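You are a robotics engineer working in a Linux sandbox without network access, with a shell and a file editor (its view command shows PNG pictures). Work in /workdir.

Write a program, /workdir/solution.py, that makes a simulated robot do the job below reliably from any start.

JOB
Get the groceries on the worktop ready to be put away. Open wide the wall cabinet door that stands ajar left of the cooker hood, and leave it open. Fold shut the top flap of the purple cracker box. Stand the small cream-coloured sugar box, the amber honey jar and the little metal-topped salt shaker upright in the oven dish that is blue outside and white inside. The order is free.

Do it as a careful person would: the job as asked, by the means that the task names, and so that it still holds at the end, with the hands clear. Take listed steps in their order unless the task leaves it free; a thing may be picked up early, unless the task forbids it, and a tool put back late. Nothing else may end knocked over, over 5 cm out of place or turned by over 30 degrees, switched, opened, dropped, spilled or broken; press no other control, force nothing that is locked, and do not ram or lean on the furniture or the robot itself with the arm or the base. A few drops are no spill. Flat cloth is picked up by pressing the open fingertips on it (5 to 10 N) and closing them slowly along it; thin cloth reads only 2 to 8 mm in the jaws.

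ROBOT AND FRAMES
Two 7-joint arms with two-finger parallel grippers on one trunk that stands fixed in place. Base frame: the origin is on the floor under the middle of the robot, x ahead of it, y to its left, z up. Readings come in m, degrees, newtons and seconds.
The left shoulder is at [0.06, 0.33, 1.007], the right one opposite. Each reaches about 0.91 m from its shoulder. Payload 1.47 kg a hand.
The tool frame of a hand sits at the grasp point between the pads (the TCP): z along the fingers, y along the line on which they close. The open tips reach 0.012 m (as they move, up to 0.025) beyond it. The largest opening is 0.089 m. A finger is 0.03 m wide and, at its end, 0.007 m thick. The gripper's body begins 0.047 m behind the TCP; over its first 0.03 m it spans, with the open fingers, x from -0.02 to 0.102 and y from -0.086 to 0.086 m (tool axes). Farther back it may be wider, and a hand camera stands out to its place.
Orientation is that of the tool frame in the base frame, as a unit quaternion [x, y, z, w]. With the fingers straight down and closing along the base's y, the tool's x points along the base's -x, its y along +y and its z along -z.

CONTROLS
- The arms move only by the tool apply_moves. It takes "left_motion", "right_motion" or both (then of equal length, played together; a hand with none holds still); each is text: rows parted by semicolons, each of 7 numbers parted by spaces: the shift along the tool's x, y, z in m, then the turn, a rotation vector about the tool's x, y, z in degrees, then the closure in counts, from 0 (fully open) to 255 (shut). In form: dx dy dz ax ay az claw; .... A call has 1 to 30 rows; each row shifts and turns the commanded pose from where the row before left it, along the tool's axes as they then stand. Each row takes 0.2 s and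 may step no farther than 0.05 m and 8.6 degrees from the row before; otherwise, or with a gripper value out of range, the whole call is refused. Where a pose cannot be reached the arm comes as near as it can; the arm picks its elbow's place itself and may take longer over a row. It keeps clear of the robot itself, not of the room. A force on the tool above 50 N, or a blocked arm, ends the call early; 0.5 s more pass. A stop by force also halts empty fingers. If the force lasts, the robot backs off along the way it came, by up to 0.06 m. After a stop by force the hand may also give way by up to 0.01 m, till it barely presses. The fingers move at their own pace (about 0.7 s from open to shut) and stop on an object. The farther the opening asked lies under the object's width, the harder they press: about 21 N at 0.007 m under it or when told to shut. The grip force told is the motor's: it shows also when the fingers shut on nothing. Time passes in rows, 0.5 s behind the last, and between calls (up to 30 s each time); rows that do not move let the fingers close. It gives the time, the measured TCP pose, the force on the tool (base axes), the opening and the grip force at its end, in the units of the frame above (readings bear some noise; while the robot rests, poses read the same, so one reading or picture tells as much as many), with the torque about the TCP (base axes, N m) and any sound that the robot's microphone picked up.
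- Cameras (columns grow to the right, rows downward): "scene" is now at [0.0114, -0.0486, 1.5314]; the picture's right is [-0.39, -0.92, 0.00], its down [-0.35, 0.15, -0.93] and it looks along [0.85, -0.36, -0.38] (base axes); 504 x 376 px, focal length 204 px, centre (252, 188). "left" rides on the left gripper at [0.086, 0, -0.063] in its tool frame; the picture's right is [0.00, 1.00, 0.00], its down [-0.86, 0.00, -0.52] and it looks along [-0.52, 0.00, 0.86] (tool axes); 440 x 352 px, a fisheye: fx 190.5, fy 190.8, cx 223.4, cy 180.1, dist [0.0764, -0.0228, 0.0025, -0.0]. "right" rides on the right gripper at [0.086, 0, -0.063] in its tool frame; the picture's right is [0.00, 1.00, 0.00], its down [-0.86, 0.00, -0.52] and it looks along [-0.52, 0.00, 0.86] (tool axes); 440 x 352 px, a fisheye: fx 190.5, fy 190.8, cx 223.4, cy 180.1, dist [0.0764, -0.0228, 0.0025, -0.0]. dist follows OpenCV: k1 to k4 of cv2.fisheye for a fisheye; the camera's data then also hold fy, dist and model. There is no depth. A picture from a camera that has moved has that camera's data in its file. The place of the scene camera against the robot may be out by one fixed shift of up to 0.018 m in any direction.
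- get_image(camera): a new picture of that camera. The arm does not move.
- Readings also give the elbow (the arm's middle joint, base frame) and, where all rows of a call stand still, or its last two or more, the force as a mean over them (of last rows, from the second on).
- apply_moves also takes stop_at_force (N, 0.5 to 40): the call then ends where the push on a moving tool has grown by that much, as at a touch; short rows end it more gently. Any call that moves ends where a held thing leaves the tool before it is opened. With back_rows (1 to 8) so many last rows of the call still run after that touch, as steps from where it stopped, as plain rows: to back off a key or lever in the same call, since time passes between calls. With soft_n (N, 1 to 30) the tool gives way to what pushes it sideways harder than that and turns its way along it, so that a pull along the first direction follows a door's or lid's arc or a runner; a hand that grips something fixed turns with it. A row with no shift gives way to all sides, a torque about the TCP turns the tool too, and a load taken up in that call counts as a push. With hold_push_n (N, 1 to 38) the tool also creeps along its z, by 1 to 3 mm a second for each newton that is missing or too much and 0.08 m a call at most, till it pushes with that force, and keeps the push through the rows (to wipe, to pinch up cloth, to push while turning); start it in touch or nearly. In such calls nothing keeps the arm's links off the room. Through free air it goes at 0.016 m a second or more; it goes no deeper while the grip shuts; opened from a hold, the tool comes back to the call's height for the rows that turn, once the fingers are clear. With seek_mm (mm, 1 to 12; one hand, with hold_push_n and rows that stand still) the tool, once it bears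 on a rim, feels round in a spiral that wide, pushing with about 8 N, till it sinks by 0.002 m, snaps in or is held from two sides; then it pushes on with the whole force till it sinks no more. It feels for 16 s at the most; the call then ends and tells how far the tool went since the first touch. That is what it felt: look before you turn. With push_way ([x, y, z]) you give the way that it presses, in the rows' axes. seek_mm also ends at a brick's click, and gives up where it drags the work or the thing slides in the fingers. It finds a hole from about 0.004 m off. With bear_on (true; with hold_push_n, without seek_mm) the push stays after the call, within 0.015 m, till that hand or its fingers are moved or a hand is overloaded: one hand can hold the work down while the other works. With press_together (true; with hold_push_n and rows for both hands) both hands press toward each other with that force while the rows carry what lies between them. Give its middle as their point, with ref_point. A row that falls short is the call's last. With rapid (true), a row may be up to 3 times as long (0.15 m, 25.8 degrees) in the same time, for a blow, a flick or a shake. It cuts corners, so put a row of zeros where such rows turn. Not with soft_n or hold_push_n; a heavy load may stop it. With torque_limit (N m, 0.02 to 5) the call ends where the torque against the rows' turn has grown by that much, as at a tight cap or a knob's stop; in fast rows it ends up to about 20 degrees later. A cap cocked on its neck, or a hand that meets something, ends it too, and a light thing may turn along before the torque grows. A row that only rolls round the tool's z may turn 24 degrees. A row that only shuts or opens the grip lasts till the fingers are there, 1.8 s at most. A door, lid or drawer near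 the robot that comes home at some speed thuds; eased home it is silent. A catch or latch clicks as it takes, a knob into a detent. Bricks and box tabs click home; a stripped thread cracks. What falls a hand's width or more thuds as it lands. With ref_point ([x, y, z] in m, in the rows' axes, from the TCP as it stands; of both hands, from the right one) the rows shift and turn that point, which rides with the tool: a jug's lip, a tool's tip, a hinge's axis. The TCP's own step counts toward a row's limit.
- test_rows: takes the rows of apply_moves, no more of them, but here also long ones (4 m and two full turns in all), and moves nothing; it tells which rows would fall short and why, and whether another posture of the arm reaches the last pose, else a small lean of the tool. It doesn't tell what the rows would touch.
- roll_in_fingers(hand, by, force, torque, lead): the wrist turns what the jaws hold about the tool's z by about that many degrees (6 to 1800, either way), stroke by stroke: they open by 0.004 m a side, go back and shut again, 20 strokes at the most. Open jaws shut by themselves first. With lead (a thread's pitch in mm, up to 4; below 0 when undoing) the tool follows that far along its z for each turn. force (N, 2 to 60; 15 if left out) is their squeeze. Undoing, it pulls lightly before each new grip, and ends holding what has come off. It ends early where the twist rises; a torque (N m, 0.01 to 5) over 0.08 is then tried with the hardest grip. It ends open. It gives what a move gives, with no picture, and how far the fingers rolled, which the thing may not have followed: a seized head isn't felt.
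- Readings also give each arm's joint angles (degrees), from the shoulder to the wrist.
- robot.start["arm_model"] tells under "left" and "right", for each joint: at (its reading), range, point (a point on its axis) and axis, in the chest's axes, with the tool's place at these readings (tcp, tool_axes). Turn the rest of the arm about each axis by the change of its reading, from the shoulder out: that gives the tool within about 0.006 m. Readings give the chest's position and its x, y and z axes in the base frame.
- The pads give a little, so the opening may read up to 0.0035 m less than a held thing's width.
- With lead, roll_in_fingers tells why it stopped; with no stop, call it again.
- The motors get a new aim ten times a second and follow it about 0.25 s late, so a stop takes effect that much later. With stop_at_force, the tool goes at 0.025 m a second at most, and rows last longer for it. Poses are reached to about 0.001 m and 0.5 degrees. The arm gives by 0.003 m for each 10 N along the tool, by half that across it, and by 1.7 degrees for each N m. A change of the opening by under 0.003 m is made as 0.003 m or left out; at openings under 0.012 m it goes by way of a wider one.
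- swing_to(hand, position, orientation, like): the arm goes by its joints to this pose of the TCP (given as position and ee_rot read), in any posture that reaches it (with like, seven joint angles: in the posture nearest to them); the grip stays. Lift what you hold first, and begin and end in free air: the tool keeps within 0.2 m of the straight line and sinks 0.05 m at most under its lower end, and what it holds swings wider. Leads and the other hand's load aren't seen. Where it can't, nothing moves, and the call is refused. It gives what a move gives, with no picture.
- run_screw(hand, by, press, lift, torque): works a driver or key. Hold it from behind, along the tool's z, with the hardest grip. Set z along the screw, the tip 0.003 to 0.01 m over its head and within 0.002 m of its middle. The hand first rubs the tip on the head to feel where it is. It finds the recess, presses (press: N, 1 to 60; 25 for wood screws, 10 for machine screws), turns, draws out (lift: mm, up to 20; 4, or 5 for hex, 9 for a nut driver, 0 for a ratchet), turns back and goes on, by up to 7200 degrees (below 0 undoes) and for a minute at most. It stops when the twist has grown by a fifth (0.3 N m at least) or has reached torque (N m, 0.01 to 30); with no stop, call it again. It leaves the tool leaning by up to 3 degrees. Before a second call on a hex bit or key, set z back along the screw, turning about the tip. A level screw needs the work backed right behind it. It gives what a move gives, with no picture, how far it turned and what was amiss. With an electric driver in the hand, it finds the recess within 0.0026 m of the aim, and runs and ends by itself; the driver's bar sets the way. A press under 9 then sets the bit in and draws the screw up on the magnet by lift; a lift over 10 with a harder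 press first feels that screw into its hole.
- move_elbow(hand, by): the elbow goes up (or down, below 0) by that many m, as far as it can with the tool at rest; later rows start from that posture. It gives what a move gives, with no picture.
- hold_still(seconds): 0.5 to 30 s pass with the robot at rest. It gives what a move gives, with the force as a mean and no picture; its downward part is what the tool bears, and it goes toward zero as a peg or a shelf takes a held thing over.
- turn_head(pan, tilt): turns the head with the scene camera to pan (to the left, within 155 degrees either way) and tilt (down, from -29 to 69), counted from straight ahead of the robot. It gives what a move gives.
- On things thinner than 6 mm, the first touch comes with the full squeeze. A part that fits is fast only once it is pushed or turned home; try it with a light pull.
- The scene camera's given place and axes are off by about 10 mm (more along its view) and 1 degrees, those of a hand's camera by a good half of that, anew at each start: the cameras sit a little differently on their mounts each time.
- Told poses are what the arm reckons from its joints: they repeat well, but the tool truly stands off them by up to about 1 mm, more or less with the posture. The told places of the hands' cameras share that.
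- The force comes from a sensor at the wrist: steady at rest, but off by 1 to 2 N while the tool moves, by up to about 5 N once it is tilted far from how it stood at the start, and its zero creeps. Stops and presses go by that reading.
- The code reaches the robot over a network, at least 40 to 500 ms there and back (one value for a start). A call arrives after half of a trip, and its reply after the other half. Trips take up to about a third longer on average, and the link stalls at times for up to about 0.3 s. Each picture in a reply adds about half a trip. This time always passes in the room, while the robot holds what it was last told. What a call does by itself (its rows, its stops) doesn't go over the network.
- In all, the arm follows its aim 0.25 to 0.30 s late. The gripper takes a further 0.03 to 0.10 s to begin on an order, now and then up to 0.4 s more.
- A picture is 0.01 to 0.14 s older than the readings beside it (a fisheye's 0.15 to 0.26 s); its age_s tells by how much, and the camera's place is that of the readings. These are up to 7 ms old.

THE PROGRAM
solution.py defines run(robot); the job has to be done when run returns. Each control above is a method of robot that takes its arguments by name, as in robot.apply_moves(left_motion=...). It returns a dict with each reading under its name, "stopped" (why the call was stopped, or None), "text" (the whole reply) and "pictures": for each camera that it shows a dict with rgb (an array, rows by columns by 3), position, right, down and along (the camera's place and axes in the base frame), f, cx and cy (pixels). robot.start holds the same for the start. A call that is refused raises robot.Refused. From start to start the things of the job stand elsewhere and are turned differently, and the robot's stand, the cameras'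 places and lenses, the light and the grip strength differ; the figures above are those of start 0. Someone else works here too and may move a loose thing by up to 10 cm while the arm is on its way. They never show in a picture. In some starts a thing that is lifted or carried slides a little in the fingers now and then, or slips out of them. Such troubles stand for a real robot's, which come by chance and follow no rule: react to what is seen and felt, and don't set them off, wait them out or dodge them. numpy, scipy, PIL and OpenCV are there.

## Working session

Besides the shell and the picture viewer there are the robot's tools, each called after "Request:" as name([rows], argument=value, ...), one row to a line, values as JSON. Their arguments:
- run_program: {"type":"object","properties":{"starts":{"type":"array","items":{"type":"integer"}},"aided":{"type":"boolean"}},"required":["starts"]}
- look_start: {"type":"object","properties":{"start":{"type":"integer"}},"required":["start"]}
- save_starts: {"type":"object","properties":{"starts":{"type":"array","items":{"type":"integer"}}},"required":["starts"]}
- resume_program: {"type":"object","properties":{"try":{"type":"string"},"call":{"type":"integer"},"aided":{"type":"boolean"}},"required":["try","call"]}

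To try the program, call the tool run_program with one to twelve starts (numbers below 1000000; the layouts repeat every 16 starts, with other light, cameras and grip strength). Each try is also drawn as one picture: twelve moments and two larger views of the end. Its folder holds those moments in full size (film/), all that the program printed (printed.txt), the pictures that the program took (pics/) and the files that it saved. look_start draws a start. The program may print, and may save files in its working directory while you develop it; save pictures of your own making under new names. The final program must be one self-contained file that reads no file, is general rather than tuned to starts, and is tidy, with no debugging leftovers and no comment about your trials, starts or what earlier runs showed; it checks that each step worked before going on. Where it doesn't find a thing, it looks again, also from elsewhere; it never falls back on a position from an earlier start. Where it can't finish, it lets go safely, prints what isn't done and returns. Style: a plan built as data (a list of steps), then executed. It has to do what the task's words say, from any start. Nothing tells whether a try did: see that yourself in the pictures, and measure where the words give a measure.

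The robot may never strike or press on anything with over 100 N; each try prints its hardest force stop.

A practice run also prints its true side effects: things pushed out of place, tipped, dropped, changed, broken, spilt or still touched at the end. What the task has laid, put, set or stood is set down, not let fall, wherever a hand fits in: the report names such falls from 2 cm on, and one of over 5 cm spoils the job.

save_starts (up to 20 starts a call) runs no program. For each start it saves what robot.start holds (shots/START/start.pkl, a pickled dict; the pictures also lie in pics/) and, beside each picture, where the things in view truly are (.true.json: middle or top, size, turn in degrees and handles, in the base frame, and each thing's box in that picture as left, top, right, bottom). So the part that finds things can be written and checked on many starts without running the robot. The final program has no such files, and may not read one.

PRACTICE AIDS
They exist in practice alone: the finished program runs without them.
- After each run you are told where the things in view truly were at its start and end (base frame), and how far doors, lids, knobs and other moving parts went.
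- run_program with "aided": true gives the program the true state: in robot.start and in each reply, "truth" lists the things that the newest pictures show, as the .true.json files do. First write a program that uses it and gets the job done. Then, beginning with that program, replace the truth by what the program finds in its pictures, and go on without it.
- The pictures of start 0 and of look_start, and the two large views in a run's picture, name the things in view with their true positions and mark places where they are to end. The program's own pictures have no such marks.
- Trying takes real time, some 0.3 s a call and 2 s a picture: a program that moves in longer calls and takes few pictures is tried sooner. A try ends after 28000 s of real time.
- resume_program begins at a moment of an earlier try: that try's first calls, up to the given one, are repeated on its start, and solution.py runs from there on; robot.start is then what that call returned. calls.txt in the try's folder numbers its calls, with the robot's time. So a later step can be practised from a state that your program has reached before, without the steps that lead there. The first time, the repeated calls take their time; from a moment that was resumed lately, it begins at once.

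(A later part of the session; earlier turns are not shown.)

```bash
cd /workdir/dev; cat p4a_views.py p4b_finding.py
```

```text
# -------------------------------------------------------------------- pictures

# Mean and spread of each colour's redness, yellowness and brightness, in logarithms.
COLOURS = {
    "wood": ((0.07, 0.91, 4.10), (0.055, 0.13, 0.36)),
    "shade": ((0.12, 0.55, 3.25), (0.07, 0.21, 0.35)),
    "white": ((-0.01, 0.11, 5.30), (0.04, 0.10, 0.27)),
    "grey": ((-0.02, 0.28, 4.60), (0.06, 0.14, 0.42)),
    "black": ((-0.02, 0.05, 3.10), (0.08, 0.15, 0.50)),
    "blue": ((-0.34, -0.75, 4.00), (0.19, 0.20, 0.45)),
    "green": ((-0.33, 0.55, 4.55), (0.09, 0.16, 0.50)),
    "gold": ((-0.19, 1.20, 4.35), (0.09, 0.24, 0.42)),
    "amber": ((0.50, 0.30, 4.00), (0.19, 0.18, 0.48)),
    "purple": ((1.10, -0.25, 3.80), (0.42, 0.25, 0.45)),
    "card": ((0.07, 0.62, 4.65), (0.10, 0.14, 0.35)),
    "any": ((0.10, 0.40, 4.30), (0.45, 0.60, 0.85)),
}
# How much of a material is finely patterned, and the share of each colour in it.
MATERIALS = {
    "worktop": (0.25, dict(wood=0.87, shade=0.08, white=0.01, grey=0.01, black=0.01)),
    "wall": (0.25, dict(green=0.92, white=0.03, grey=0.02)),
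    "hob": (0.40, dict(black=0.85, grey=0.08, shade=0.05)),
    "floor": (0.40, dict(white=0.35, grey=0.30, black=0.17, card=0.15)),
    "glaze": (0.08, dict(white=0.78, grey=0.19)),
    "shaded glaze": (0.20, dict(white=0.45, grey=0.28, card=0.14, shade=0.10)),
    "enamel": (0.40, dict(blue=0.70, black=0.18, shade=0.08)),
    "gilt": (0.45, dict(gold=0.85, card=0.05, grey=0.03, white=0.03)),
    "jar": (0.45, dict(amber=0.55, white=0.20, grey=0.18, shade=0.03)),
    "chrome": (0.85, dict(grey=0.42, white=0.17, green=0.17, wood=0.08, black=0.08, card=0.05)),
    "salt": (0.35, dict(white=0.62, grey=0.30, card=0.05)),
    "carton": (0.55, dict(white=0.40, grey=0.33, card=0.19, green=0.02, gold=0.02)),
    "carton top": (0.30, dict(white=0.80, grey=0.15, green=0.02)),
    "print": (0.50, dict(purple=0.58, amber=0.22, gold=0.10, card=0.03, grey=0.02, white=0.01)),
    "packet": (0.50, dict(purple=0.30, card=0.25, amber=0.15, wood=0.10, grey=0.10, white=0.07)),
    "flap": (0.45, dict(purple=0.55, amber=0.15, grey=0.10, white=0.10, black=0.05)),
    "lining": (0.50, dict(card=0.35, shade=0.25, wood=0.15, grey=0.12, black=0.10)),
}


def material_likelihoods(rgb):
    """How likely each material is to look as each pixel does."""
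    features = np.log(rgb + 8) @ np.float32([[1, -1.45, 0.45], [0, 1, -1], [1 / 3] * 3]).T
    colours = np.dstack([np.exp(-0.5 * (((features - mean) / spread) ** 2).sum(axis=-1)) / spread.prod()
                         for mean, spread in np.float32(list(COLOURS.values()))])
    light = features[..., 2]
    detail = cv2.GaussianBlur(light, (0, 0), 0.7) - cv2.GaussianBlur(light, (0, 0), 2)
    patterned = 1 - np.exp(-cv2.GaussianBlur(detail ** 2, (0, 0), 1.2) / 0.035 ** 2)
    return {material: (colours @ np.float32([{"any": 0.03, **shares}.get(name, 0) for name in COLOURS]) + 1e-4)
            * (busy * patterned + (1 - busy) * (1 - patterned))
            for material, (busy, shares) in MATERIALS.items()}


def sample(image, pixels):
    """The image's values at the pixels (..., 2); zero outside it."""
    flat = np.clip(pixels, -9, 9999).reshape(-1, 2).astype(np.float32)
    rows = np.resize(flat, (-(-len(flat) // 1024), 1024, 2))
    values = cv2.remap(np.float32(image), rows, None, cv2.INTER_LINEAR).reshape(-1, *image.shape[2:])
    return values[:len(flat)].reshape(pixels.shape[:-1] + image.shape[2:])


class View:
    """A picture from a hand camera. The mount is the camera's true pose against the told
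    one; the tool's pose and the balls that enclose the robot tell which pixels it hides."""

    def __init__(self, picture, mount, tool, robot_balls):
        self.rgb, self.mount = np.asarray(picture["rgb"], np.float32), mount
        self.told = shift(picture["position"])
        axes = np.column_stack([picture["right"], picture["down"], picture["along"]])
        self.told[:3, :3] = Rotation.from_matrix(axes).as_matrix()
        self.focal = np.float32([picture["f"], picture["fy"]])
        self.centre = np.float32([picture["cx"], picture["cy"]])
        self.lens = np.float32([*picture["dist"][::-1], 1])
        self.likelihoods = material_likelihoods(self.rgb)
        self.free = self._free(tool, robot_balls)

    @property
    def pose(self):
        return self.told @ self.mount

    def project(self, points):
        local = np.float32((points - where(self.pose)) @ self.pose[:3, :3])
        aside = np.maximum(np.hypot(local[..., 0], local[..., 1]), 1e-9)
        angle = np.minimum(np.arctan2(aside, local[..., 2]), 1.7)
        radius = angle * np.polyval(self.lens, angle ** 2)
        return local[..., :2] * (radius / aside)[..., None] * self.focal + self.centre

    def on_worktop(self):
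        """Where each pixel's ray meets the worktop's plane (far away if it never does)."""
        offsets = (np.dstack(np.indices(self.rgb.shape[:2])[::-1]) - self.centre) / self.focal
        angles = np.linspace(0, 1.7, 200)
        angle = np.interp(np.linalg.norm(offsets, axis=-1, keepdims=True),
                          angles * np.polyval(self.lens, angles ** 2), angles)
        rays = np.dstack([unit(offsets) * np.sin(angle), np.cos(angle)]) @ self.pose[:3, :3].T
        return where(self.pose) + rays * (WORKTOP - self.pose[2, 3]) / np.minimum(rays[..., 2:], -0.01)

    def covered(self, points, margin):
        """The pixels within the outline of the points, and a margin round it."""
        mask = np.zeros(self.rgb.shape[:2], np.uint8)
        ahead = points[unit(points - where(self.pose)) @ self.pose[:3, 2] > 0.2]
        if len(ahead):
            outline = cv2.convexHull(np.int32(np.round(self.project(ahead))))
            cv2.fillConvexPoly(mask, outline, 1)
            cv2.polylines(mask, [outline], True, 1, 2 * margin + 1)
        return mask > 0

    def _free(self, tool, robot_balls):
        """Which pixels show the room, not the robot or the lens' dark rim."""
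        rows, columns = np.indices(self.rgb.shape[:2])
        palm = self.project(apply(tool, np.array([[0.024, 0, -0.047]])))[0, 1]
        free = (np.hypot(columns - self.centre[0], rows - self.centre[1]) < 212) & (rows < palm)
        free[[0, -1]] = free[:, [0, -1]] = False
        sphere = unit(np.random.default_rng(0).normal(size=(200, 3)))
        for *centre, radius in robot_balls:
            if (centre - where(self.pose)) @ self.pose[:3, 2] > 0.02:
                free &= ~self.covered(centre + (radius + 0.002) * sphere, 1)
        return free


def wood_grain(view, spots):
    """The worktop's pattern at the spots as the view shows it, and where it is bare wood."""
    pixels = view.project(spots)
    red, green, blue = np.moveaxis(np.log(sample(view.rgb, pixels) + 8), -1, 0)
    wood = (red - green > 0.25) & (green - blue > 0.25) & (sample(view.free, pixels) == 1)
    wood &= np.linalg.norm(spots - where(view.pose), axis=-1) < 0.75
    weight = np.float32(wood)
    light = (red + green) * weight

    def smooth(image, size):
        return cv2.GaussianBlur(image, (0, 0), size) / (cv2.GaussianBlur(weight, (0, 0), size) + 1e-3)

    grain = (smooth(light, 1.2) - smooth(light, 9)) * weight
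    return np.uint8(np.clip(128 + 300 * grain, 0, 255)), cv2.erode(np.uint8(wood), np.ones((21, 21)))


def calibrate(views):
    """Finds how a camera truly sits on its mount: the worktop's grain has to lie in
    the same place in all of its views."""
    xs, ys = np.arange(0.25, 1.05, 0.002), np.arange(-0.9, 0.9, 0.002)
    spots = vector(xs[None], ys[:, None], WORKTOP)

    def mount_of(numbers):
        return shift(numbers[:3] * 0.006) @ turn(numbers[3:] * 0.6)

    def misfit(numbers):
        poses = np.array([view.told for view in views])[seen_by] @ mount_of(numbers)
        rays = np.einsum("...ab,...b->...a", poses[..., :3, :3], sights)
        hits = where(poses) + rays * (WORKTOP - poses[..., 2, 3:]) / rays[..., 2:]
        return np.append((hits[:, 0] - hits[:, 1])[:, :2] / 0.001, numbers)

    numbers = np.zeros(6)
    for window in (41, 25):
        grains = [wood_grain(view, spots) for view in views]
        seen_by, sights = [], []
        for pair in itertools.combinations(range(len(views)), 2):
            (first, first_bare), (second, second_bare) = (grains[index] for index in pair)
            marks = cv2.goodFeaturesToTrack(first, 60, 0.05, 12, mask=first_bare & second_bare, blockSize=11)
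            if marks is None:
                continue
            flow = dict(winSize=(window, window), maxLevel=2)
            found = cv2.calcOpticalFlowPyrLK(first, second, marks, None, **flow)[0]
            back = cv2.calcOpticalFlowPyrLK(second, first, found, None, **flow)[0]
            matches = np.hstack([marks, found])[np.linalg.norm(back - marks, axis=-1)[:, 0] < 0.5]
            places = vector(xs[0] + 0.002 * matches[..., 0], ys[0] + 0.002 * matches[..., 1], WORKTOP)
            sights += list(np.stack([apply(np.linalg.inv(views[index].pose), places[:, side])
                                     for side, index in enumerate(pair)], axis=1))
            seen_by += [pair] * len(places)
        if len(sights) < 20:
            break
        seen_by, sights = np.array(seen_by), np.array(sights)
        numbers = least_squares(misfit, numbers, loss="soft_l1").x
        numbers = least_squares(misfit, numbers, loss="cauchy").x
        for view in views:
            view.mount = mount_of(numbers)
    return views[0].mount


# --------------------------------------------------------------------- finding

FAINT, CLEAR = 0.12, 0.55   # the quality of a sighting that just counts, and of a plain one


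@dataclass
class Surface:
    """Points strewn evenly over a thing, in an order that makes any first few a fair sample."""
    points: np.ndarray
    normals: np.ndarray
    materials: np.ndarray

    @classmethod
    def of(cls, density, parts):
        """Each part is a solid, its size at the foot against that at the top, and the
        materials of its ends, sides, top and underside (None where they never show)."""
        chance, faces = np.random.default_rng(0), []
        for solid, taper, end, side, top, underside in parts:
            ring, outward = rounded_outline(solid.length, solid.width, solid.radius, 0.0005)
            count = int(len(ring) * 0.0005 * solid.height * density)
            pick, rise = chance.integers(len(ring), size=count), chance.uniform(size=(count, 1))
            walls = ring[pick] * (taper + (1 - taper) * rise) + Z * solid.height * (rise - 0.5)
            slope = (1 - taper) * (ring * outward).sum(axis=1, keepdims=True) / solid.height
            flat = chance.uniform(-0.5, 0.5, (int(solid.length * solid.width * density), 3))
            flat = flat * [solid.length, solid.width, 0]
            flat = flat[replace(solid, pose=np.eye(4)).distance(flat) < 0]
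            facing, ends = unit(outward - Z * slope)[pick], np.abs(outward[pick, 0]) > 0.7
            for points, normals, material in [(walls[ends], facing[ends], end),
                                              (walls[~ends], facing[~ends], side),
                                              (flat + Z * solid.height / 2, Z, top),
                                              (flat * taper - Z * solid.height / 2, -Z, underside)]:
                if material:
                    faces.append((apply(solid.pose, points),
                                  np.broadcast_to(normals, points.shape) @ solid.pose[:3, :3].T,
                                  np.full(len(points), list(MATERIALS).index(material))))
        order = chance.permutation(sum(len(face[0]) for face in faces))
        return cls(*[np.concatenate(column)[order] for column in zip(*faces)])


@lru_cache(maxsize=None)
def surface(name, flap_angle):
    """What a thing looks like, in its own frame."""
    length, width, height, radius = SHAPES[name]

    def slab(foot, top, *size, x=0.0):
        size = size or (length, width, radius)
        return Solid(shift([x, 0, (foot + top - height) / 2]), *size[:2], top - foot, size[2])

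    def disc(foot, top, across):
        return slab(foot, top, across, across, across / 2)

    flap = shift([length / 2, 0, height / 2]) @ turn(Y, flap_angle)
    return Surface.of(*{
        SUGAR: (1.2e5, [(slab(0, height), 1, "carton", "carton", "carton top", "carton")]),
        HONEY: (2e5, [(slab(0, 0.078), 1, "jar", "jar", None, "jar"),
                      (disc(0.078, 0.085, 0.058), 1.2, "jar", "jar", None, None),
                      (disc(0.085, height, 0.06), 1, "gilt", "gilt", "gilt", None)]),
        SALT: (4e5, [(disc(0.003, 0.064, 0.036), 1.05, "salt", "salt", None, "salt"),
                     (disc(0.064, 0.08, 0.038), 1, "chrome", "chrome", None, None),
                     (disc(0.08, height, 0.02), 1.9, "chrome", "chrome", "chrome", None)]),
        DISH: (6e4, [(slab(0, 0.056), 0.9, "enamel", "enamel", None, None),
                     (slab(0.056, height, 0.293, 0.213, 0.028), 1, None, None, "glaze", None),
                     *[(slab(0.05, 0.057, 0.025, 0.11, 0.01, x=x), 1, None, None, "enamel", None)
                       for x in (-0.162, 0.162)]]),
        CRACKERS: (8e4, [(slab(0, height), 1, "print", "packet", "lining" if flap_angle > 45 else None, None),
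                         (Solid.block(flap, (-length, -width / 2, 0), (0, width / 2, 0.001)),
                          1, None, None, "flap", "lining"),
                         (Solid.block(flap, (-length, -width / 2, -0.015), (0.001 - length, width / 2, 0)),
                          1, "flap" if flap_angle else None, None, None, None)]),
    }[name])


def evidence(view, kitchen, name):
    """For each material, how far each pixel speaks for it (1) or for what the kitchen would
    show without the named thing (-1); and which pixels have a say."""
    x, y, _ = np.moveaxis(apply(np.linalg.inv(kitchen.cabinet), view.on_worktop()), -1, 0)
    zones = {"glaze": False, "shaded glaze": False,
             "wall": x > WALL, "floor": x < FRONT_EDGE, "hob": y < HOB_EDGE}
    heard = view.free & (np.abs(x - FRONT_EDGE) > 0.012)
    for other, pose in kitchen.things.items():
        if other != name:
            covered = view.covered(apply(pose, surface(other, kitchen.flap_angle).points), 2)
            if other == DISH:
                mouth, bottom = (
                    view.covered(apply(pose, rounded_outline(*(2 * DISH_ROOM + more), 0.03, 0.01)[0] + Z * z), 0)
                    for more, z in ((0.02, 0.03), (-0.02, -0.024)))
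                zones.update({"glaze": mouth & bottom, "shaded glaze": mouth})
                covered &= ~mouth
            heard &= ~covered
    usual = np.select(list(zones.values()), [view.likelihoods[material] for material in zones],
                      view.likelihoods["worktop"])
    likelihoods = np.array(list(view.likelihoods.values()))
    return (likelihoods - usual) / (likelihoods + usual) * heard, heard


def match(looks, poses, views, votes, count=None):
    """For the thing in each pose, summed over the views: the evidence within its outline,
    in all and on average, and the share of it that shows."""
    points, normals, materials = looks.points[:count], looks.normals[:count], looks.materials[:count]
    score, agreement, shown = np.zeros((3, len(poses)))
    for part in np.array_split(np.arange(len(poses)), 1 + len(poses) * len(points) // 200000):
        placed = apply(poses[part], points)
        for view, (vote, heard) in zip(views, votes):
            eyes = apply(np.linalg.inv(poses[part]), where(view.pose)[None])[:, 0]
            ranges = (eyes ** 2).sum(axis=1, keepdims=True) - 2 * eyes @ points.T + (points ** 2).sum(axis=1)
            sizes = np.maximum(eyes @ normals.T - (points * normals).sum(axis=1), 0) / ranges ** 1.5
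            pixels = np.clip(view.project(placed) + 0.5, 0, np.subtract(heard.shape[::-1], 1))
            column, row = np.moveaxis(pixels.astype(int), -1, 0)
            total, whole = (sizes * vote[materials, row, column]).sum(axis=1), sizes.sum(axis=1) + 1e-9
            score[part] += total
            agreement[part] += total / whole
            shown[part] += (sizes * heard[row, column]).sum(axis=1) / whole
    return score, agreement, shown


def climb(score, start, steps):
    """The numbers near the start that score best, sought in ever finer steps."""
    moves = np.unique(np.transpose(grid(*[(-step, 0, step) for step in steps])), axis=0)
    for fineness in (1, 1, 0.7, 0.5, 0.35, 0.25, 0.15, 0.1):
        trials = start + moves * fineness
        start = trials[np.argmax(score(trials))]
    return start


def stances(name):
    """The ways a thing can rest, upright first."""
    ways = [np.eye(4), turn(Y, 90), turn(X, 90)]
    return ways[:{SUGAR: 3, HONEY: 2, SALT: 2}.get(name, 1)]


def possible(kitchen, name, poses):
    """Whether the thing would be on the worktop in those poses, and not inside another."""
    length, width, height, _ = SHAPES[name]
    radius = min(length, width, height) / 2
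    core = np.column_stack([vector(0, 0, np.linspace(-1, 1, 3) * (height / 2 - radius)), [radius] * 3])
    on_worktop = apply(np.linalg.inv(kitchen.cabinet), where(poses))[:, 0] > FRONT_EDGE
    if name not in GROCERIES:
        return on_worktop
    return on_worktop & (clearance(carried(poses, core), kitchen.solids([name, "door"])) > -0.01)


@dataclass
class Sighting:
    pose: np.ndarray
    score: float
    agreement: float
    shown: float

    @property
    def quality(self):
        return self.agreement / max(self.shown, 1e-6)


def assess(kitchen, name, views):
    """How well the views bear out the thing's known pose."""
    pose, votes = kitchen.things[name], [evidence(view, kitchen, name) for view in views]
    return Sighting(pose, *np.ravel(match(surface(name, kitchen.flap_angle), pose[None], views, votes)))


def locate(kitchen, name, views, centre, span, stance):
    """The best pose of the thing in that stance, within the span of the centre."""
    looks, votes = surface(name, kitchen.flap_angle), [evidence(view, kitchen, name) for view in views]

    def poses(numbers):
        x, y, yaw = numbers.T
        floor = kitchen.floor(vector(x, y, 0)) if name in GROCERIES else WORKTOP
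        return shift(vector(x, y, floor + Solid(stance, *SHAPES[name]).top)) @ turn(Z, yaw) @ stance

    def likeliest(trials, count, keep):
        agreement = match(looks, poses(trials), views, votes, count)[1]
        return trials[np.lexsort([-agreement, ~possible(kitchen, name, poses(trials))])[:keep]]

    def score(trials):
        return match(looks, poses(trials), views, votes)[0]

    spacing = 0.008 if name in GROCERIES else 0.016
    sweep = 180 if not upright(stance) else 0 if name in (HONEY, SALT) else 90
    xs, ys = (middle + spacing * np.arange(-(reach // spacing), reach // spacing + 1)
              for middle, reach in zip(centre, span))
    trials = likeliest(np.transpose(grid(xs, ys, [0])), 60, 500)
    trials = np.concatenate([trials + Z * yaw for yaw in range(-sweep, sweep + 1, 15)])
    trials = likeliest(likeliest(trials, 80, 600), 500, 40)
    found = climb(score, trials[np.argmax(score(trials))], (spacing / 2, spacing / 2, min(sweep, 7)))
    return Sighting(poses(found), *np.ravel(match(looks, poses(found[None]), views, votes)))


def search(kitchen, name, views):
    """The thing's pose anywhere on the worktop and in any stance, or None."""
    middle = where(kitchen.cabinet @ shift([(FRONT_EDGE + WALL) / 2, 0.5, 0]))
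    sightings = [locate(kitchen, name, views, middle, (0.35, 0.7), stance) for stance in stances(name)]
    sightings = [each for each in sightings if each.agreement > 1 and each.quality > 2 * FAINT]
    if not sightings:
        return None
    return max(sightings, key=lambda each: each.score * (1.15 if upright(each.pose) else 1)).pose


def measure_flap(kitchen, views):
    """The angle at which the cracker box's flap stands open."""
    pose, votes = kitchen.things[CRACKERS], [evidence(view, kitchen, CRACKERS) for view in views]
    return max(range(0, 121, 30),
               key=lambda angle: match(surface(CRACKERS, angle), pose[None], views, votes)[0][0])


def contrast(views, images, inside, outside):
    """How much brighter the images are at the inside points than at the outside ones."""
    total = 0
    for view, image in zip(views, images):
        both = np.dstack([image, view.free])
        first, second = sample(both, view.project(inside)), sample(both, view.project(outside))
        step = np.clip(first[..., 0] - second[..., 0], -0.3, 1)
        total = total + (step * (first[..., 1] + second[..., 1] == 2)).mean(axis=-1)
    return total


def find_cabinet(views):
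    """The cabinet's frame, from where the worktop's wood ends: at the wall, at the
    front and at the hob, which lies under the cooker hood."""
    woods = [view.likelihoods["worktop"] / sum(view.likelihoods[material] for material in
                                               ("worktop", "hob", "floor", "wall")) for view in views]
    along, height = np.linspace(0, 1, 24), WORKTOP - CABINET_BOTTOM
    edges = np.vstack([vector(WALL, 0.7 * along, height), vector(FRONT_EDGE, 0.7 * along, height),
                       vector(FRONT_EDGE + 0.6 * along, HOB_EDGE, height)])
    inward = np.repeat([-X, X, Y], len(along), axis=0)

    def frames(numbers):
        return shift(vector(numbers[..., 0], numbers[..., 1], CABINET_BOTTOM)) @ turn(Z, numbers[..., 2])

    def score(numbers, bands=(0.003, 0.008, 0.02)):
        return sum(contrast(views, woods, apply(frames(numbers), edges + band * inward),
                            apply(frames(numbers), edges - band * inward)) for band in bands)

    trials = np.transpose(grid(np.arange(0.4, 1.0, 0.02), np.arange(-1.1, -0.4, 0.02), range(-12, 13, 3)))
    best = climb(score, trials[np.argmax(score(trials, [0.025]))], (0.01, 0.01, 1.5))
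    return frames(best) if score(best) > 0.6 * len(views) else None


def find_door(views, cabinet):
    """The door's angle, from the outline of its bright face, and how clearly that shows."""
    along, angles = np.linspace(0.03, 0.97, 24), np.arange(8, 120, 0.5)
    edges = np.vstack([vector(0, DOOR_WIDTH * along, 0), vector(0, DOOR_WIDTH, 0.3 * along)])
    inward = np.repeat([Z, -Y], len(along), axis=0)
    doors, scores = cabinet @ turn(Z, angles), 0
    for view in views:
        behind = apply(np.linalg.inv(doors), where(view.pose)[None])[:, 0, 0] > 0
        faces = doors @ shift(vector(DOOR_THICKNESS * behind, 0, 0))
        light = np.log(view.rgb.mean(axis=-1) + 8)
        for band in (0.004, 0.008):
            scores += contrast([view], [light], apply(faces, edges + band * inward),
                               apply(faces, edges - band * inward)) / (2 * len(views))
    return angles[np.argmax(scores)], scores.max()
```

```bash
cd /workdir; ls runs; ls runs/*013*; cat /tmp/sum.sh; cat dev/p9_spy.py dev/p8_topple.py
```

```text
002_start1
003_start7
004_start7
005_start9
006_start4
006_start5
007_start7
008_start0
008_start1
008_start2
008_start3
009_start11
009_start14
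009_start4
009_start5
009_start7
009_start9
010_start10
010_start14
010_start6
011_start20
011_start21
011_start23
011_start27
011_start28
011_start29
012_start32
012_start33
012_start34
012_start35
012_start40
012_start41
012_start47
013_start49
013_start52
013_start53
013_start57
013_start62
runs/013_start49:
calls.txt
film
film.png
log.txt
pics
printed.txt
record.pkl
solution.py

runs/013_start52:
calls.txt
film
film.png
log.txt
pics
printed.txt
record.pkl
solution.py

runs/013_start53:
calls.txt
film
film.png
log.txt
pics
printed.txt
record.pkl
solution.py

runs/013_start57:
calls.txt
film
film.png
log.txt
pics
printed.txt
record.pkl
solution.py

runs/013_start62:
calls.txt
film
film.png
log.txt
pics
printed.txt
record.pkl
solution.py
for d in /workdir/runs/$1*; do echo "== $(basename $d)"; grep -v "^  locate\|^  search\|^  assess\|^      truth\|grip \|^Done\|^  mount\|^PLAN\|^  cabinet\|^  door\|^  flap\|force on\|stop_at\|push" $d/log.txt | cut -c1-170; done


# ------------------------------------------------------------ development spy
import pickle, sys, time, copy, traceback
np.set_printoptions(precision=3, suppress=True, linewidth=200)
RECORD, TRUTH, _run = [], {}, run


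class Spy:
    def __init__(self, robot):
        self._robot, self.start, self.Refused, self.t = robot, robot.start, robot.Refused, 0
        self.note(robot.start)

    def note(self, reply):
        self.last = reply
        for t in reply.get('truth') or []:
            old = TRUTH.get(t['name'])
            if old and t['name'] in SHAPES and np.linalg.norm(np.subtract(old['centre'], t['centre'])) > 0.006:
                print('      truth', t['name'], old['centre'], '->', t['centre'], 'tilt', t['tilt'])
            TRUTH[t['name']] = t

    def __getattr__(self, name):
        def call(**kw):
            reply = getattr(self._robot, name)(**kw)
            self.note(reply); self.t = reply.get('t', self.t)
            sound = [line for line in reply['text'].split('\n') if 'sound' in line.lower() or 'click' in line or 'thud' in line]
            if reply['stopped'] or sound:
                print('    %.0fs' % self.t, name, (reply['stopped'] or '')[:90], sound)
            return reply
        return call


def _error(name, pose):
    t = TRUTH.get(name)
    if not t: return ''
    yaw = (heading_of(pose[:3, 0]) - t['yaw'] - (90 if name == CRACKERS else 0) + 90) % 180 - 90
    return 'err %s%s%s' % (((where(pose) - t['centre']) * 1000).round().astype(int), '' if name in (HONEY, SALT) else ' %.0f°' % yaw, '' if upright(pose) == (t['tilt'] < 45) else ' WRONG STANCE')


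def _wrap(owner, name, after):
    inner = getattr(owner, name) if owner else globals()[name]
    def outer(*a, **k):
        t0 = time.time(); r = inner(*a, **k); after(r, time.time() - t0, *a, **k); return r
    setattr(owner, name, outer) if owner else globals().__setitem__(name, outer)


def _looked(view, dt, job, arm):
    stack = [f.name for f in traceback.extract_stack()][-7:-2]
    pic = dict(job.robot.last['pictures'][arm.hand]); pic['rgb'] = np.uint8(pic['rgb'])
    RECORD.append(dict(tag=' '.join(n for n in stack if n not in ('outer', 'run', 'carry_out', 'tour') and n[0] != '<'), cam=arm.hand, pic=pic, tool=arm.pose, opening=arm.opening, t=job.robot.t,
                       balls=np.vstack([e.body(e.joints, hand_balls(e.opening))[0] for e in (job.left, job.right)]), mount=arm.mount,
                       truth=job.robot.last.get('truth') or [], alltruth=dict(TRUTH), kitchen=copy.deepcopy(vars(job.kitchen))))


_wrap(Job, 'look', _looked)
_wrap(None, 'locate', lambda s, dt, k, n, v, c, span, w: (span[0] < .2 or s.agreement > .6) and print('  %s[%d] %-11s %s%s q%.2f s%.1f x%.3f %s' % ('locate' if span[0] < .2 else 'search', len(RECORD) - 1, n, where(s.pose)[:2], '' if upright(s.pose) else ' LYING', s.quality, s.shown, s.score / 1e4, _error(n, s.pose))))
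_wrap(None, 'assess', lambda s, dt, k, n, v: print('  assess[%d] %-11s q%.2f s%.1f %s' % (len(RECORD) - 1, n, s.quality, s.shown, _error(n, s.pose))))
_wrap(None, 'measure_flap', lambda a, dt, *r: print('  flap', a, 'true', TRUTH.get('cracker box flap', {}).get('now')))
_wrap(None, 'find_door', lambda a, dt, *r: print('  door[%d] %.1f %.2f' % (len(RECORD) - 1, *a), 'true', TRUTH.get('middle wall cabinet right door', {}).get('now')))
_wrap(None, 'find_cabinet', lambda c, dt, *r: print('  cabinet', None if c is None else (where(c), heading_of(c[:3, 0]).round(1)), TRUTH.get('middle wall cabinet right door', {}).get('pivot')))
_wrap(None, 'calibrate', lambda m, dt, *r: print('  mount', where(m) * 1000, turn_of(m)))
_wrap(Job, 'plan_transfer', lambda t, dt, job, n, *a: print('PLAN %.0fs %s cost %.2f tilt %.0f heading %.0f -> %.0f' % (job.robot.t, n, t.cost, np.degrees(np.arccos(-t.grasp[2, 2])), hand_heading(job.kitchen.things[n] @ t.grasp), hand_heading(t.place @ t.grasp))))
_wrap(Arm, 'grip', lambda r, dt, arm, o: 0.02 < arm.opening and o < arm.opening - 0.004 and print('    grip %.4f -> %.4f %.0f N' % (o, arm.opening, arm.read('grasp_force'))))


def run(robot):
    sys.stdout = open('log.txt', 'w', buffering=1)
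    t0 = time.process_time(); spy = Spy(robot)
    try:
        _run(spy)
    except BaseException:
        print(traceback.format_exc()); raise
    finally:
        print('END sim %.0fs cpu %.0fs' % (spy.t, time.process_time() - t0))
        pickle.dump(RECORD, open('record.pkl', 'wb'))


# ------------------------------------------------------------ development: topple a thing on purpose
VICTIMS = [SALT, SALT, HONEY]
Job.flap_is_shut = Job.door_is_open = lambda job: True
_carry, _state = Job.carry, {}


def _toppling(job, place):
    rng = _state.setdefault('rng', np.random.default_rng(int(np.sum(job.robot.start['pictures']['scene']['rgb']))))
    victim = _state.setdefault('victim', VICTIMS[rng.integers(len(VICTIMS))])
    if job.load.name != victim or _state.get('done'):
        return _carry(job, place)
    _state['done'] = True
    arm = job.right
    centre = where(arm.pose @ np.linalg.inv(job.load.grasp))
    for _ in range(60):
        axis = apply(turn(Z, rng.uniform(0, 360)), X[None])[0]
        goal = shift(centre + 0.0 * Z) @ turn(axis, 50 if victim == HONEY else 40) @ shift(-centre) @ arm.pose
        postures, able = arm.rehearse([goal])
        if able[0] and arm.gaps(postures, hand_balls(FULL_OPENING), job.kitchen.solids([victim])).min() > 0.004:
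            break
    arm.move(goal, stride=0.01)
    arm.grip(FULL_OPENING)
    print('TOPPLED', victim)
    raise Setback('toppled on purpose')


Job.carry = _toppling
```

```bash
cd /workdir; cut -c1-190 runs/013_start52/log.txt; echo ======; cut -c1-190 runs/013_start53/log.txt
```

```text
  mount [  0.962   9.513 -12.26 ] [ 0.726 -0.597 -0.367]
  cabinet (array([ 0.659, -0.754,  1.467]), np.float64(-0.2)) [0.663, -0.756, 1.467]
  mount [3.206 0.511 3.331] [-0.554 -0.432 -0.279]
  search[6] oven dish   [ 0.519 -0.069] q0.92 s3.7 x4.166 err [1 1 0] 0°
  search[6] cracker box [0.546 0.189] q0.76 s2.7 x2.715 err [-4 -1  0] -0°
  flap 60 true 59.9
  search[6] sugar box   [ 0.512 -0.422] q0.86 s3.0 x1.547 err [0 0 0] 1°
  search[6] sugar box   [ 0.536 -0.438] LYING q0.39 s3.0 x0.568 err [ 24 -16 -40] -0° WRONG STANCE
  search[6] honey jar   [ 0.479 -0.271] q0.73 s3.8 x1.571 err [1 2 2]
  search[6] salt shaker [ 0.742 -0.357] q0.73 s4.0 x0.901 err [-1  0  0]
  search[6] salt shaker [ 0.764 -0.347] LYING q0.37 s4.0 x0.509 err [ 21  10 -23] WRONG STANCE
  door[8] 29.0 0.51 true 29.0
PLAN 75s honey jar cost 0.03 tilt 20 heading -45 -> 27
  locate[9] honey jar   [ 0.478 -0.273] q0.59 s1.0 x1.657 err [0 0 2]
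  assess[9] oven dish   q0.89 s0.6 err [1 1 0] 0°
  locate[9] oven dish   [ 0.519 -0.066] q0.92 s0.6 x1.761 err [1 4 0] -1°
  assess[9] cracker box q0.68 s0.1 err [-4 -1  0] -0°
  assess[9] sugar box   q0.43 s0.6 err [0 0 0] 1°
  locate[9] sugar box   [ 0.509 -0.423] q0.47 s0.6 x0.990 err [-3 -1  0] 0°
  assess[9] salt shaker q0.76 s0.2 err [-1  0  0]
  locate[9] salt shaker [ 0.744 -0.357] q0.87 s0.2 x0.136 err [1 0 0]
  locate[10] honey jar   [ 0.478 -0.275] q0.60 s1.0 x2.800 err [ 0 -2  2]
    grip 0.0000 -> 0.0686 28 N
    grip 0.0606 -> 0.0686 28 N
      truth honey jar [0.477, -0.274, 0.963] -> [0.477, -0.275, 0.982] tilt 0
      truth honey jar [0.477, -0.275, 0.982] -> [0.583, -0.063, 1.043] tilt 1
  assess[11] oven dish   q0.94 s0.4 err [1 1 0] 0°
  locate[11] oven dish   [ 0.518 -0.067] q0.94 s0.4 x2.535 err [0 3 0] -2°
      truth honey jar [0.582, -0.064, 1.042] -> [0.582, -0.064, 1.011] tilt 1
      truth honey jar [0.582, -0.064, 1.011] -> [0.582, -0.063, 0.969] tilt 0
    108s apply_moves stopped in row 24 (right hand): the force on the tool changed by as much as was asked; the []
  assess[13] honey jar   q0.79 s1.9 err [1 0 2]
PLAN 121s salt shaker cost 0.05 tilt 20 heading -30 -> 36
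  locate[14] salt shaker [ 0.744 -0.359] q0.73 s1.0 x0.801 err [ 1 -2  0]
  assess[14] oven dish   q0.00 s0.0 err [1 1 0] 0°
  assess[14] cracker box q0.00 s0.0 err [-4 -1  0] -0°
  assess[14] sugar box   q-0.02 s0.1 err [0 0 0] 1°
  locate[15] salt shaker [ 0.745 -0.358] q0.49 s1.0 x1.087 err [ 2 -1  0]
    grip 0.0000 -> 0.0389 28 N
    grip 0.0309 -> 0.0389 28 N
      truth salt shaker [0.743, -0.357, 0.959] -> [0.743, -0.358, 0.978] tilt 0
      truth salt shaker [0.743, -0.357, 0.979] -> [0.782, -0.369, 0.934] tilt 93
TOPPLED salt shaker
Setback in trying to stand the salt shaker in the oven dish: toppled on purpose.
Setback in trying to stand the salt shaker in the oven dish: the right arm has no clear way.
Setback in trying to stand the sugar box in the oven dish: the right arm has no clear way.
  search[23] oven dish   [ 0.518 -0.069] q0.92 s3.2 x3.836 err [0 1 0] -0°
  search[23] cracker box [0.548 0.189] q0.76 s2.5 x2.529 err [-2 -1  0] -0°
  flap 60 true 59.9
  search[23] sugar box   [ 0.511 -0.422] q0.84 s4.0 x2.116 err [-1  0  0] 1°
  search[23] sugar box   [ 0.538 -0.445] LYING q0.36 s4.0 x0.699 err [ 26 -23 -40] -6° WRONG STANCE
  assess[23] honey jar   q0.75 s5.0 err [1 0 2]
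  search[23] salt shaker [ 0.766 -0.351] q0.35 s5.0 x0.554 err [-16  18  25] WRONG STANCE
  search[23] salt shaker [ 0.781 -0.368] LYING q0.68 s5.0 x1.189 err [-1  1  2]
  search[31] oven dish   [ 0.518 -0.068] q0.92 s3.2 x3.835 err [0 2 0] 1°
  search[31] cracker box [0.548 0.188] q0.77 s2.5 x2.543 err [-2 -2  0] -0°
  flap 60 true 59.9
  search[31] sugar box   [ 0.512 -0.423] q0.84 s4.0 x2.099 err [ 0 -1  0] -1°
  search[31] sugar box   [ 0.537 -0.445] LYING q0.36 s4.0 x0.692 err [ 25 -23 -40] -7° WRONG STANCE
  assess[31] honey jar   q0.74 s5.0 err [1 0 2]
  search[31] salt shaker [ 0.766 -0.351] q0.35 s5.0 x0.555 err [-16  18  25] WRONG STANCE
  search[31] salt shaker [ 0.781 -0.368] LYING q0.68 s5.0 x1.193 err [-1  1  2]
PLAN 254s salt shaker cost 0.29 tilt 135 heading -59 -> 55
  locate[32] salt shaker [ 0.779 -0.363] LYING q0.49 s1.0 x1.515 err [-3  6  2]
  assess[32] oven dish   q0.00 s0.0 err [0 2 0] 1°
  assess[32] cracker box q0.00 s0.0 err [-2 -2  0] -0°
  assess[32] sugar box   q0.24 s0.2 err [ 0 -1  0] -1°
  locate[32] sugar box   [ 0.5   -0.412] q0.47 s0.2 x0.193 err [-12  10   0] 2°
  locate[33] salt shaker [ 0.779 -0.366] LYING q0.47 s1.0 x2.195 err [-3  3  2]
    grip 0.0000 -> 0.0393 27 N
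    grip 0.0313 -> 0.0393 28 N
      truth salt shaker [0.782, -0.369, 0.934] -> [0.781, -0.371, 0.953] tilt 93
      truth salt shaker [0.781, -0.371, 0.953] -> [0.78, -0.371, 1.053] tilt 122
      truth salt shaker [0.78, -0.371, 1.053] -> [0.552, -0.671, 1.033] tilt 93
  assess[34] oven dish   q0.91 s0.1 err [0 2 0] 1°
      truth salt shaker [0.553, -0.671, 1.033] -> [0.552, -0.67, 0.977] tilt 93
      truth salt shaker [0.552, -0.67, 0.977] -> [0.552, -0.671, 0.934] tilt 93
    297s apply_moves stopped in row 25 (right hand): the force on the tool changed by as much as was asked; the []
  assess[36] salt shaker q0.58 s2.0 err [-3 -3  2]
PLAN 315s salt shaker cost 0.36 tilt 55 heading 55 -> 66
  locate[37] salt shaker [ 0.542 -0.685] LYING q0.79 s1.0 x1.368 err [-10 -14   2]
PLAN 324s salt shaker cost 0.15 tilt 65 heading 57 -> -41
  locate[38] salt shaker [ 0.547 -0.679] LYING q0.72 s1.0 x1.809 err [-5 -8  2]
PLAN 328s salt shaker cost 0.35 tilt 55 heading 53 -> 66
  locate[39] salt shaker [ 0.542 -0.683] LYING q0.82 s1.0 x1.531 err [-10 -12   2]
  locate[40] salt shaker [ 0.541 -0.687] LYING q0.81 s1.0 x2.081 err [-11 -16   2]
    grip 0.0000 -> 0.0413 28 N
    grip 0.0333 -> 0.0413 28 N
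      truth salt shaker [0.552, -0.671, 0.934] -> [0.553, -0.671, 0.954] tilt 93
      truth salt shaker [0.553, -0.671, 0.954] -> [0.459, -0.557, 1.103] tilt 72
      truth salt shaker [0.459, -0.557, 1.103] -> [0.411, -0.125, 1.162] tilt 69
      truth salt shaker [0.411, -0.125, 1.162] -> [0.483, -0.024, 1.058] tilt 5
  assess[41] oven dish   q0.84 s0.2 err [0 2 0] 1°
  locate[41] oven dish   [ 0.519 -0.071] q0.88 s0.2 x1.385 err [ 1 -1  0] 1°
      truth salt shaker [0.483, -0.023, 1.058] -> [0.484, -0.023, 1.029] tilt 4
      truth salt shaker [0.484, -0.023, 1.029] -> [0.484, -0.024, 0.972] tilt 5
      truth salt shaker [0.484, -0.024, 0.972] -> [0.482, -0.028, 0.965] tilt 0
  assess[43] salt shaker q0.36 s1.8 err [0 1 0]
PLAN 389s sugar box cost 0.02 tilt 30 heading -34 -> 14
  locate[44] sugar box   [ 0.512 -0.421] q0.97 s1.0 x1.491 err [0 1 0] 0°
  assess[44] oven dish   q0.92 s0.3 err [0 2 0] 1°
  locate[44] oven dish   [ 0.559 -0.025] q0.89 s0.4 x0.458 err [41 45  0] 89°
  assess[44] cracker box q0.29 s0.1 err [-2 -2  0] -0°
  locate[45] sugar box   [ 0.511 -0.421] q0.94 s1.0 x2.585 err [-1  1  0] -1°
    grip 0.0000 -> 0.0380 28 N
    grip 0.0300 -> 0.0380 28 N
      truth sugar box [0.512, -0.422, 1.0] -> [0.512, -0.421, 1.019] tilt 0
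      truth sugar box [0.512, -0.421, 1.019] -> [0.474, -0.102, 1.08] tilt 0
  assess[46] oven dish   q0.91 s0.3 err [0 2 0] 1°
  locate[46] oven dish   [ 0.518 -0.07 ] q0.93 s0.3 x1.340 err [0 0 0] -0°
      truth sugar box [0.474, -0.102, 1.08] -> [0.475, -0.102, 1.049] tilt 0
      truth sugar box [0.475, -0.102, 1.049] -> [0.474, -0.102, 1.007] tilt 0
    420s apply_moves stopped in row 25 (right hand): the force on the tool changed by as much as was asked; the []
    433s apply_moves stopped in row 21 (right hand): the force on the tool changed by as much as was asked; the []
  assess[48] sugar box   q0.34 s1.4 err [-1 -1  0] -0°
  search[56] oven dish   [ 0.519 -0.07 ] q0.88 s2.0 x2.430 err [1 0 0] -0°
  search[56] cracker box [0.547 0.189] q0.76 s2.5 x2.518 err [-3 -1  0] -1°
  flap 60 true 59.9
  assess[56] sugar box   q0.51 s2.5 err [-1 -1  0] -0°
  assess[56] honey jar   q0.74 s4.4 err [1 0 2]
  assess[56] salt shaker q0.42 s1.0 err [0 1 0]
Done: fold the cracker box's flap shut
Done: stand the honey jar in the oven dish
Done: stand the salt shaker in the oven dish
Done: stand the sugar box in the oven dish
Done: open the cabinet door wide
END sim 471s cpu 80s
======
  mount [-2.561 -2.698  2.393] [ 0.317 -0.211 -0.133]
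  cabinet (array([ 0.61 , -0.807,  1.467]), np.float64(0.0)) [0.613, -0.806, 1.467]
  mount [-7.397  1.039 15.961] [-0.109  0.643 -0.469]
  search[6] oven dish   [ 0.561 -0.099] q0.93 s4.0 x4.680 err [1 1 0] 0°
  search[6] cracker box [0.501 0.142] q0.77 s2.7 x2.622 err [1 2 0] -1°
  flap 60 true 59.9
  search[6] sugar box   [ 0.373 -0.508] q0.83 s2.4 x0.962 err [0 0 0] 1°
  search[6] sugar box   [ 0.374 -0.533] LYING q0.68 s2.3 x0.681 err [  1 -25 -40] 4° WRONG STANCE
  search[6] sugar box   [ 0.36  -0.546] LYING q0.59 s1.7 x0.689 err [-13 -38 -65] -83° WRONG STANCE
  search[6] honey jar   [ 0.505 -0.304] q0.73 s3.8 x1.651 err [2 1 2]
  search[6] salt shaker [ 0.725 -0.34 ] q0.71 s4.0 x0.933 err [-1  0  0]
  search[6] salt shaker [ 0.729 -0.338] LYING q0.31 s4.0 x0.476 err [  3   2 -23] WRONG STANCE
  door[8] 29.5 0.53 true 29.0
PLAN 72s honey jar cost 0.02 tilt 35 heading 15 -> 22
  locate[9] honey jar   [ 0.502 -0.307] q0.69 s1.0 x2.246 err [-1 -2  2]
  assess[9] oven dish   q0.94 s1.0 err [1 1 0] 0°
  locate[9] oven dish   [ 0.559 -0.1  ] q0.93 s1.0 x3.144 err [-1  0  0] 1°
  assess[9] cracker box q-0.48 s0.1 err [1 2 0] -1°
  assess[9] sugar box   q0.49 s0.0 err [0 0 0] 1°
  assess[9] salt shaker q0.65 s1.0 err [-1  0  0]
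  locate[9] salt shaker [ 0.726 -0.341] q0.67 s1.0 x0.743 err [ 0 -1  0]
  locate[10] honey jar   [ 0.501 -0.307] q0.65 s1.0 x3.804 err [-2 -2  2]
    grip 0.0000 -> 0.0697 28 N
    grip 0.0617 -> 0.0697 28 N
      truth honey jar [0.504, -0.306, 0.963] -> [0.504, -0.308, 0.983] tilt 0
      truth honey jar [0.504, -0.308, 0.983] -> [0.627, -0.098, 1.044] tilt 1
  assess[11] oven dish   q0.92 s0.3 err [1 1 0] 0°
  locate[11] oven dish   [ 0.559 -0.101] q0.95 s0.3 x2.218 err [-1 -1  0] 0°
      truth honey jar [0.627, -0.098, 1.043] -> [0.627, -0.098, 1.012] tilt 0
      truth honey jar [0.627, -0.098, 1.012] -> [0.628, -0.098, 0.969] tilt 0
    102s apply_moves stopped in row 25 (right hand): the force on the tool changed by as much as was asked; the []
  assess[13] honey jar   q0.77 s2.0 err [-3  0  2]
PLAN 113s salt shaker cost 0.05 tilt 20 heading 15 -> 31
  locate[14] salt shaker [ 0.728 -0.341] q0.73 s1.0 x1.011 err [ 2 -1  0]
  assess[14] oven dish   q0.89 s0.5 err [1 1 0] 0°
  locate[14] oven dish   [ 0.559 -0.1  ] q0.89 s0.5 x1.076 err [-1  0  0] 2°
  assess[14] cracker box q0.00 s0.0 err [1 2 0] -1°
  assess[14] sugar box   q0.00 s0.0 err [0 0 0] 1°
  locate[15] salt shaker [ 0.727 -0.342] q0.38 s1.0 x1.209 err [ 1 -2  0]
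    grip 0.0000 -> 0.0383 28 N
    grip 0.0303 -> 0.0383 28 N
      truth salt shaker [0.727, -0.343, 0.959] -> [0.726, -0.343, 0.978] tilt 1
      truth salt shaker [0.728, -0.343, 0.979] -> [0.682, -0.338, 0.934] tilt 93
TOPPLED salt shaker
Setback in trying to stand the salt shaker in the oven dish: toppled on purpose.
  search[23] oven dish   [ 0.561 -0.099] q0.93 s3.7 x4.922 err [1 1 0] 0°
  search[23] cracker box [0.501 0.141] q0.77 s2.5 x2.490 err [1 1 0] 1°
  flap 60 true 59.9
  search[23] sugar box   [ 0.373 -0.507] q0.71 s3.0 x1.048 err [0 1 0] -1°
  search[23] sugar box   [ 0.371 -0.525] LYING q0.52 s3.0 x0.709 err [ -2 -17 -40] 0° WRONG STANCE
  search[23] sugar box   [ 0.357 -0.545] LYING q0.37 s2.5 x0.669 err [-16 -37 -65] -85° WRONG STANCE
  assess[23] honey jar   q0.75 s5.0 err [-3  0  2]
  search[23] salt shaker [ 0.689 -0.333] q0.43 s5.0 x0.771 err [ 7  5 25] WRONG STANCE
  search[23] salt shaker [ 0.683 -0.337] LYING q0.71 s5.0 x1.558 err [1 1 2]
PLAN 188s salt shaker cost 0.79 tilt 35 heading 36 -> 66
Setback in trying to stand the salt shaker in the oven dish: the right arm has no clear way.
  search[31] oven dish   [ 0.561 -0.099] q0.92 s3.7 x4.922 err [1 1 0] 0°
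  search[31] cracker box [0.502 0.138] q0.78 s2.5 x2.498 err [ 2 -2  0] 0°
  flap 60 true 59.9
  search[31] sugar box   [ 0.373 -0.508] q0.70 s3.1 x1.039 err [0 0 0] -2°
  search[31] sugar box   [ 0.37  -0.532] LYING q0.53 s3.0 x0.703 err [ -3 -24 -40] 1° WRONG STANCE
  search[31] sugar box   [ 0.359 -0.546] LYING q0.36 s2.5 x0.666 err [-14 -38 -65] -83° WRONG STANCE
  assess[31] honey jar   q0.75 s5.0 err [-3  0  2]
  search[31] salt shaker [ 0.69  -0.332] q0.43 s5.0 x0.768 err [ 8  6 25] WRONG STANCE
  search[31] salt shaker [ 0.683 -0.337] LYING q0.70 s5.0 x1.526 err [1 1 2]
PLAN 239s sugar box cost 0.20 tilt 30 heading -99 -> 4
  locate[32] sugar box   [ 0.372 -0.509] q0.95 s0.8 x1.516 err [-1 -1  0] -1°
  assess[32] oven dish   q0.32 s0.1 err [1 1 0] 0°
  assess[32] cracker box q0.00 s0.0 err [ 2 -2  0] 0°
  assess[32] salt shaker q0.67 s0.9 err [1 1 2]
  locate[32] salt shaker [ 0.689 -0.331] LYING q0.81 s0.8 x0.301 err [7 7 2]
  locate[33] sugar box   [ 0.372 -0.508] q0.94 s0.8 x2.662 err [-1  0  0] 0°
    grip 0.0000 -> 0.0383 28 N
    grip 0.0303 -> 0.0383 28 N
      truth sugar box [0.372, -0.508, 1.001] -> [0.373, -0.506, 1.02] tilt 1
      truth sugar box [0.373, -0.506, 1.02] -> [0.54, -0.158, 1.08] tilt 1
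  assess[34] oven dish   q0.92 s0.4 err [1 1 0] 0°
  locate[34] oven dish   [ 0.56  -0.101] q0.94 s0.4 x1.832 err [ 0 -1  0] 0°
      truth sugar box [0.541, -0.159, 1.08] -> [0.543, -0.159, 1.051] tilt 0
      truth sugar box [0.543, -0.159, 1.051] -> [0.543, -0.159, 1.007] tilt 0
    275s apply_moves stopped in row 25 (right hand): the force on the tool changed by as much as was asked; the []
    288s apply_moves stopped in row 21 (right hand): the force on the tool changed by as much as was asked; the []
  assess[36] sugar box   q0.29 s1.6 err [2 0 0] 0°
  search[44] oven dish   [ 0.562 -0.099] q0.89 s2.7 x3.647 err [2 1 0] 0°
  search[44] cracker box [0.501 0.141] q0.77 s2.3 x2.340 err [1 1 0] 0°
  flap 60 true 59.9
  assess[44] sugar box   q0.52 s2.6 err [2 0 0] 0°
  assess[44] honey jar   q0.79 s2.7 err [-3  0  2]
  search[44] salt shaker [ 0.689 -0.332] q0.42 s5.0 x0.766 err [ 7  6 25] WRONG STANCE
  search[44] salt shaker [ 0.683 -0.337] LYING q0.71 s5.0 x1.557 err [1 1 2]
PLAN 336s salt shaker cost 0.20 tilt 35 heading 36 -> -29
  locate[45] salt shaker [ 0.681 -0.34 ] LYING q0.59 s1.0 x2.058 err [-1 -2  2]
  assess[45] oven dish   q0.87 s0.4 err [2 1 0] 0°
  locate[45] oven dish   [ 0.561 -0.102] q0.84 s0.4 x0.789 err [ 1 -2  0] 0°
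  assess[45] cracker box q0.00 s0.0 err [1 1 0] 0°
  locate[46] salt shaker [ 0.681 -0.34 ] LYING q0.53 s1.0 x2.942 err [-1 -2  2]
    grip 0.0000 -> 0.0383 28 N
    grip 0.0303 -> 0.0383 28 N
      truth salt shaker [0.683, -0.339, 0.934] -> [0.683, -0.338, 0.952] tilt 93
      truth salt shaker [0.683, -0.338, 0.952] -> [0.532, -0.445, 1.012] tilt 57
      truth salt shaker [0.532, -0.445, 1.012] -> [0.406, -0.526, 1.035] tilt 4
  assess[47] oven dish   q0.79 s0.2 err [2 1 0] 0°
  locate[47] oven dish   [ 0.551 -0.079] q0.80 s0.3 x0.167 err [-9 21  0] 64°
      truth salt shaker [0.407, -0.525, 1.034] -> [0.407, -0.526, 1.0] tilt 3
      truth salt shaker [0.407, -0.526, 1.0] -> [0.407, -0.525, 0.96] tilt 3
    372s apply_moves stopped in row 23 (right hand): the force on the tool changed by as much as was asked; the []
  assess[49] salt shaker q0.36 s0.9 err [ 1 -1  0]
PLAN 386s salt shaker cost 0.14 tilt 35 heading -29 -> 0
  locate[50] salt shaker [ 0.408 -0.524] q0.74 s1.0 x0.998 err [-1  2  0]
  assess[50] oven dish   q0.78 s0.1 err [2 1 0] 0°
  assess[50] cracker box q0.00 s0.0 err [1 1 0] 0°
  locate[51] salt shaker [ 0.409 -0.528] q0.67 s1.0 x1.631 err [ 0 -2  0]
    grip 0.0000 -> 0.0392 28 N
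    grip 0.0312 -> 0.0392 28 N
      truth salt shaker [0.409, -0.528, 0.959] -> [0.409, -0.528, 0.977] tilt 1
      truth salt shaker [0.409, -0.528, 0.977] -> [0.371, -0.582, 0.934] tilt 93
    403s apply_moves stopped in row 8 (right hand): the held thing left the tool; the commanded pose is now the ['heard: thud']
Setback in trying to stand the salt shaker in the oven dish: the right arm was stopped: stopped in row 8 (right hand): the held thing left the tool; the commanded pose is now the measured on
  search[59] oven dish   [ 0.562 -0.099] q0.89 s2.7 x3.643 err [2 1 0] 1°
  search[59] cracker box [0.5   0.141] q0.77 s2.3 x2.353 err [0 1 0] 0°
  flap 60 true 59.9
  assess[59] sugar box   q0.51 s2.6 err [2 0 0] 0°
  assess[59] honey jar   q0.78 s2.7 err [-3  0  2]
  search[59] salt shaker [ 0.38  -0.563] q0.46 s2.8 x0.410 err [ 9 19 25] WRONG STANCE
  search[59] salt shaker [ 0.368 -0.583] LYING q0.84 s2.6 x0.733 err [-3 -1  2]
PLAN 453s salt shaker cost 0.95 tilt 55 heading -129 -> 0
  locate[60] salt shaker [ 0.37  -0.578] LYING q0.73 s1.0 x1.513 err [-1  4  2]
  assess[60] oven dish   q0.67 s0.2 err [2 1 0] 1°
  locate[60] oven dish   [ 0.593 -0.074] q0.76 s0.2 x0.047 err [33 26  0] 84°
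  assess[60] cracker box q0.00 s0.0 err [0 1 0] 0°
  locate[61] salt shaker [ 0.375 -0.573] LYING q0.81 s1.0 x2.100 err [4 9 2]
    grip 0.0000 -> 0.0405 28 N
    grip 0.0325 -> 0.0405 28 N
      truth salt shaker [0.369, -0.581, 0.934] -> [0.37, -0.581, 0.953] tilt 93
      truth salt shaker [0.37, -0.581, 0.953] -> [0.394, -0.325, 1.048] tilt 49
      truth salt shaker [0.394, -0.325, 1.048] -> [0.484, -0.084, 1.044] tilt 3
  assess[62] oven dish   q0.86 s0.4 err [2 1 0] 1°
  locate[62] oven dish   [ 0.559 -0.101] q0.89 s0.4 x2.410 err [-1 -1  0] -1°
      truth salt shaker [0.484, -0.085, 1.044] -> [0.485, -0.085, 1.018] tilt 4
      truth salt shaker [0.485, -0.085, 1.018] -> [0.484, -0.084, 0.966] tilt 4
    492s apply_moves stopped in row 29 (right hand): the force on the tool changed by as much as was asked; the []
  assess[64] salt shaker q0.51 s1.8 err [1 0 0]
  search[72] oven dish   [ 0.561 -0.099] q0.88 s2.4 x3.296 err [1 1 0] 0°
  search[72] cracker box [0.501 0.14 ] q0.77 s2.2 x2.241 err [1 0 0] -0°
  flap 60 true 59.9
  assess[72] sugar box   q0.56 s2.5 err [2 0 0] 0°
  assess[72] honey jar   q0.78 s2.8 err [-3  0  2]
  assess[72] salt shaker q0.52 s3.7 err [1 0 0]
Done: fold the cracker box's flap shut
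Done: stand the honey jar in the oven dish
Done: stand the salt shaker in the oven dish
Done: stand the sugar box in the oven dish
Done: open the cabinet door wide
END sim 534s cpu 76s
```

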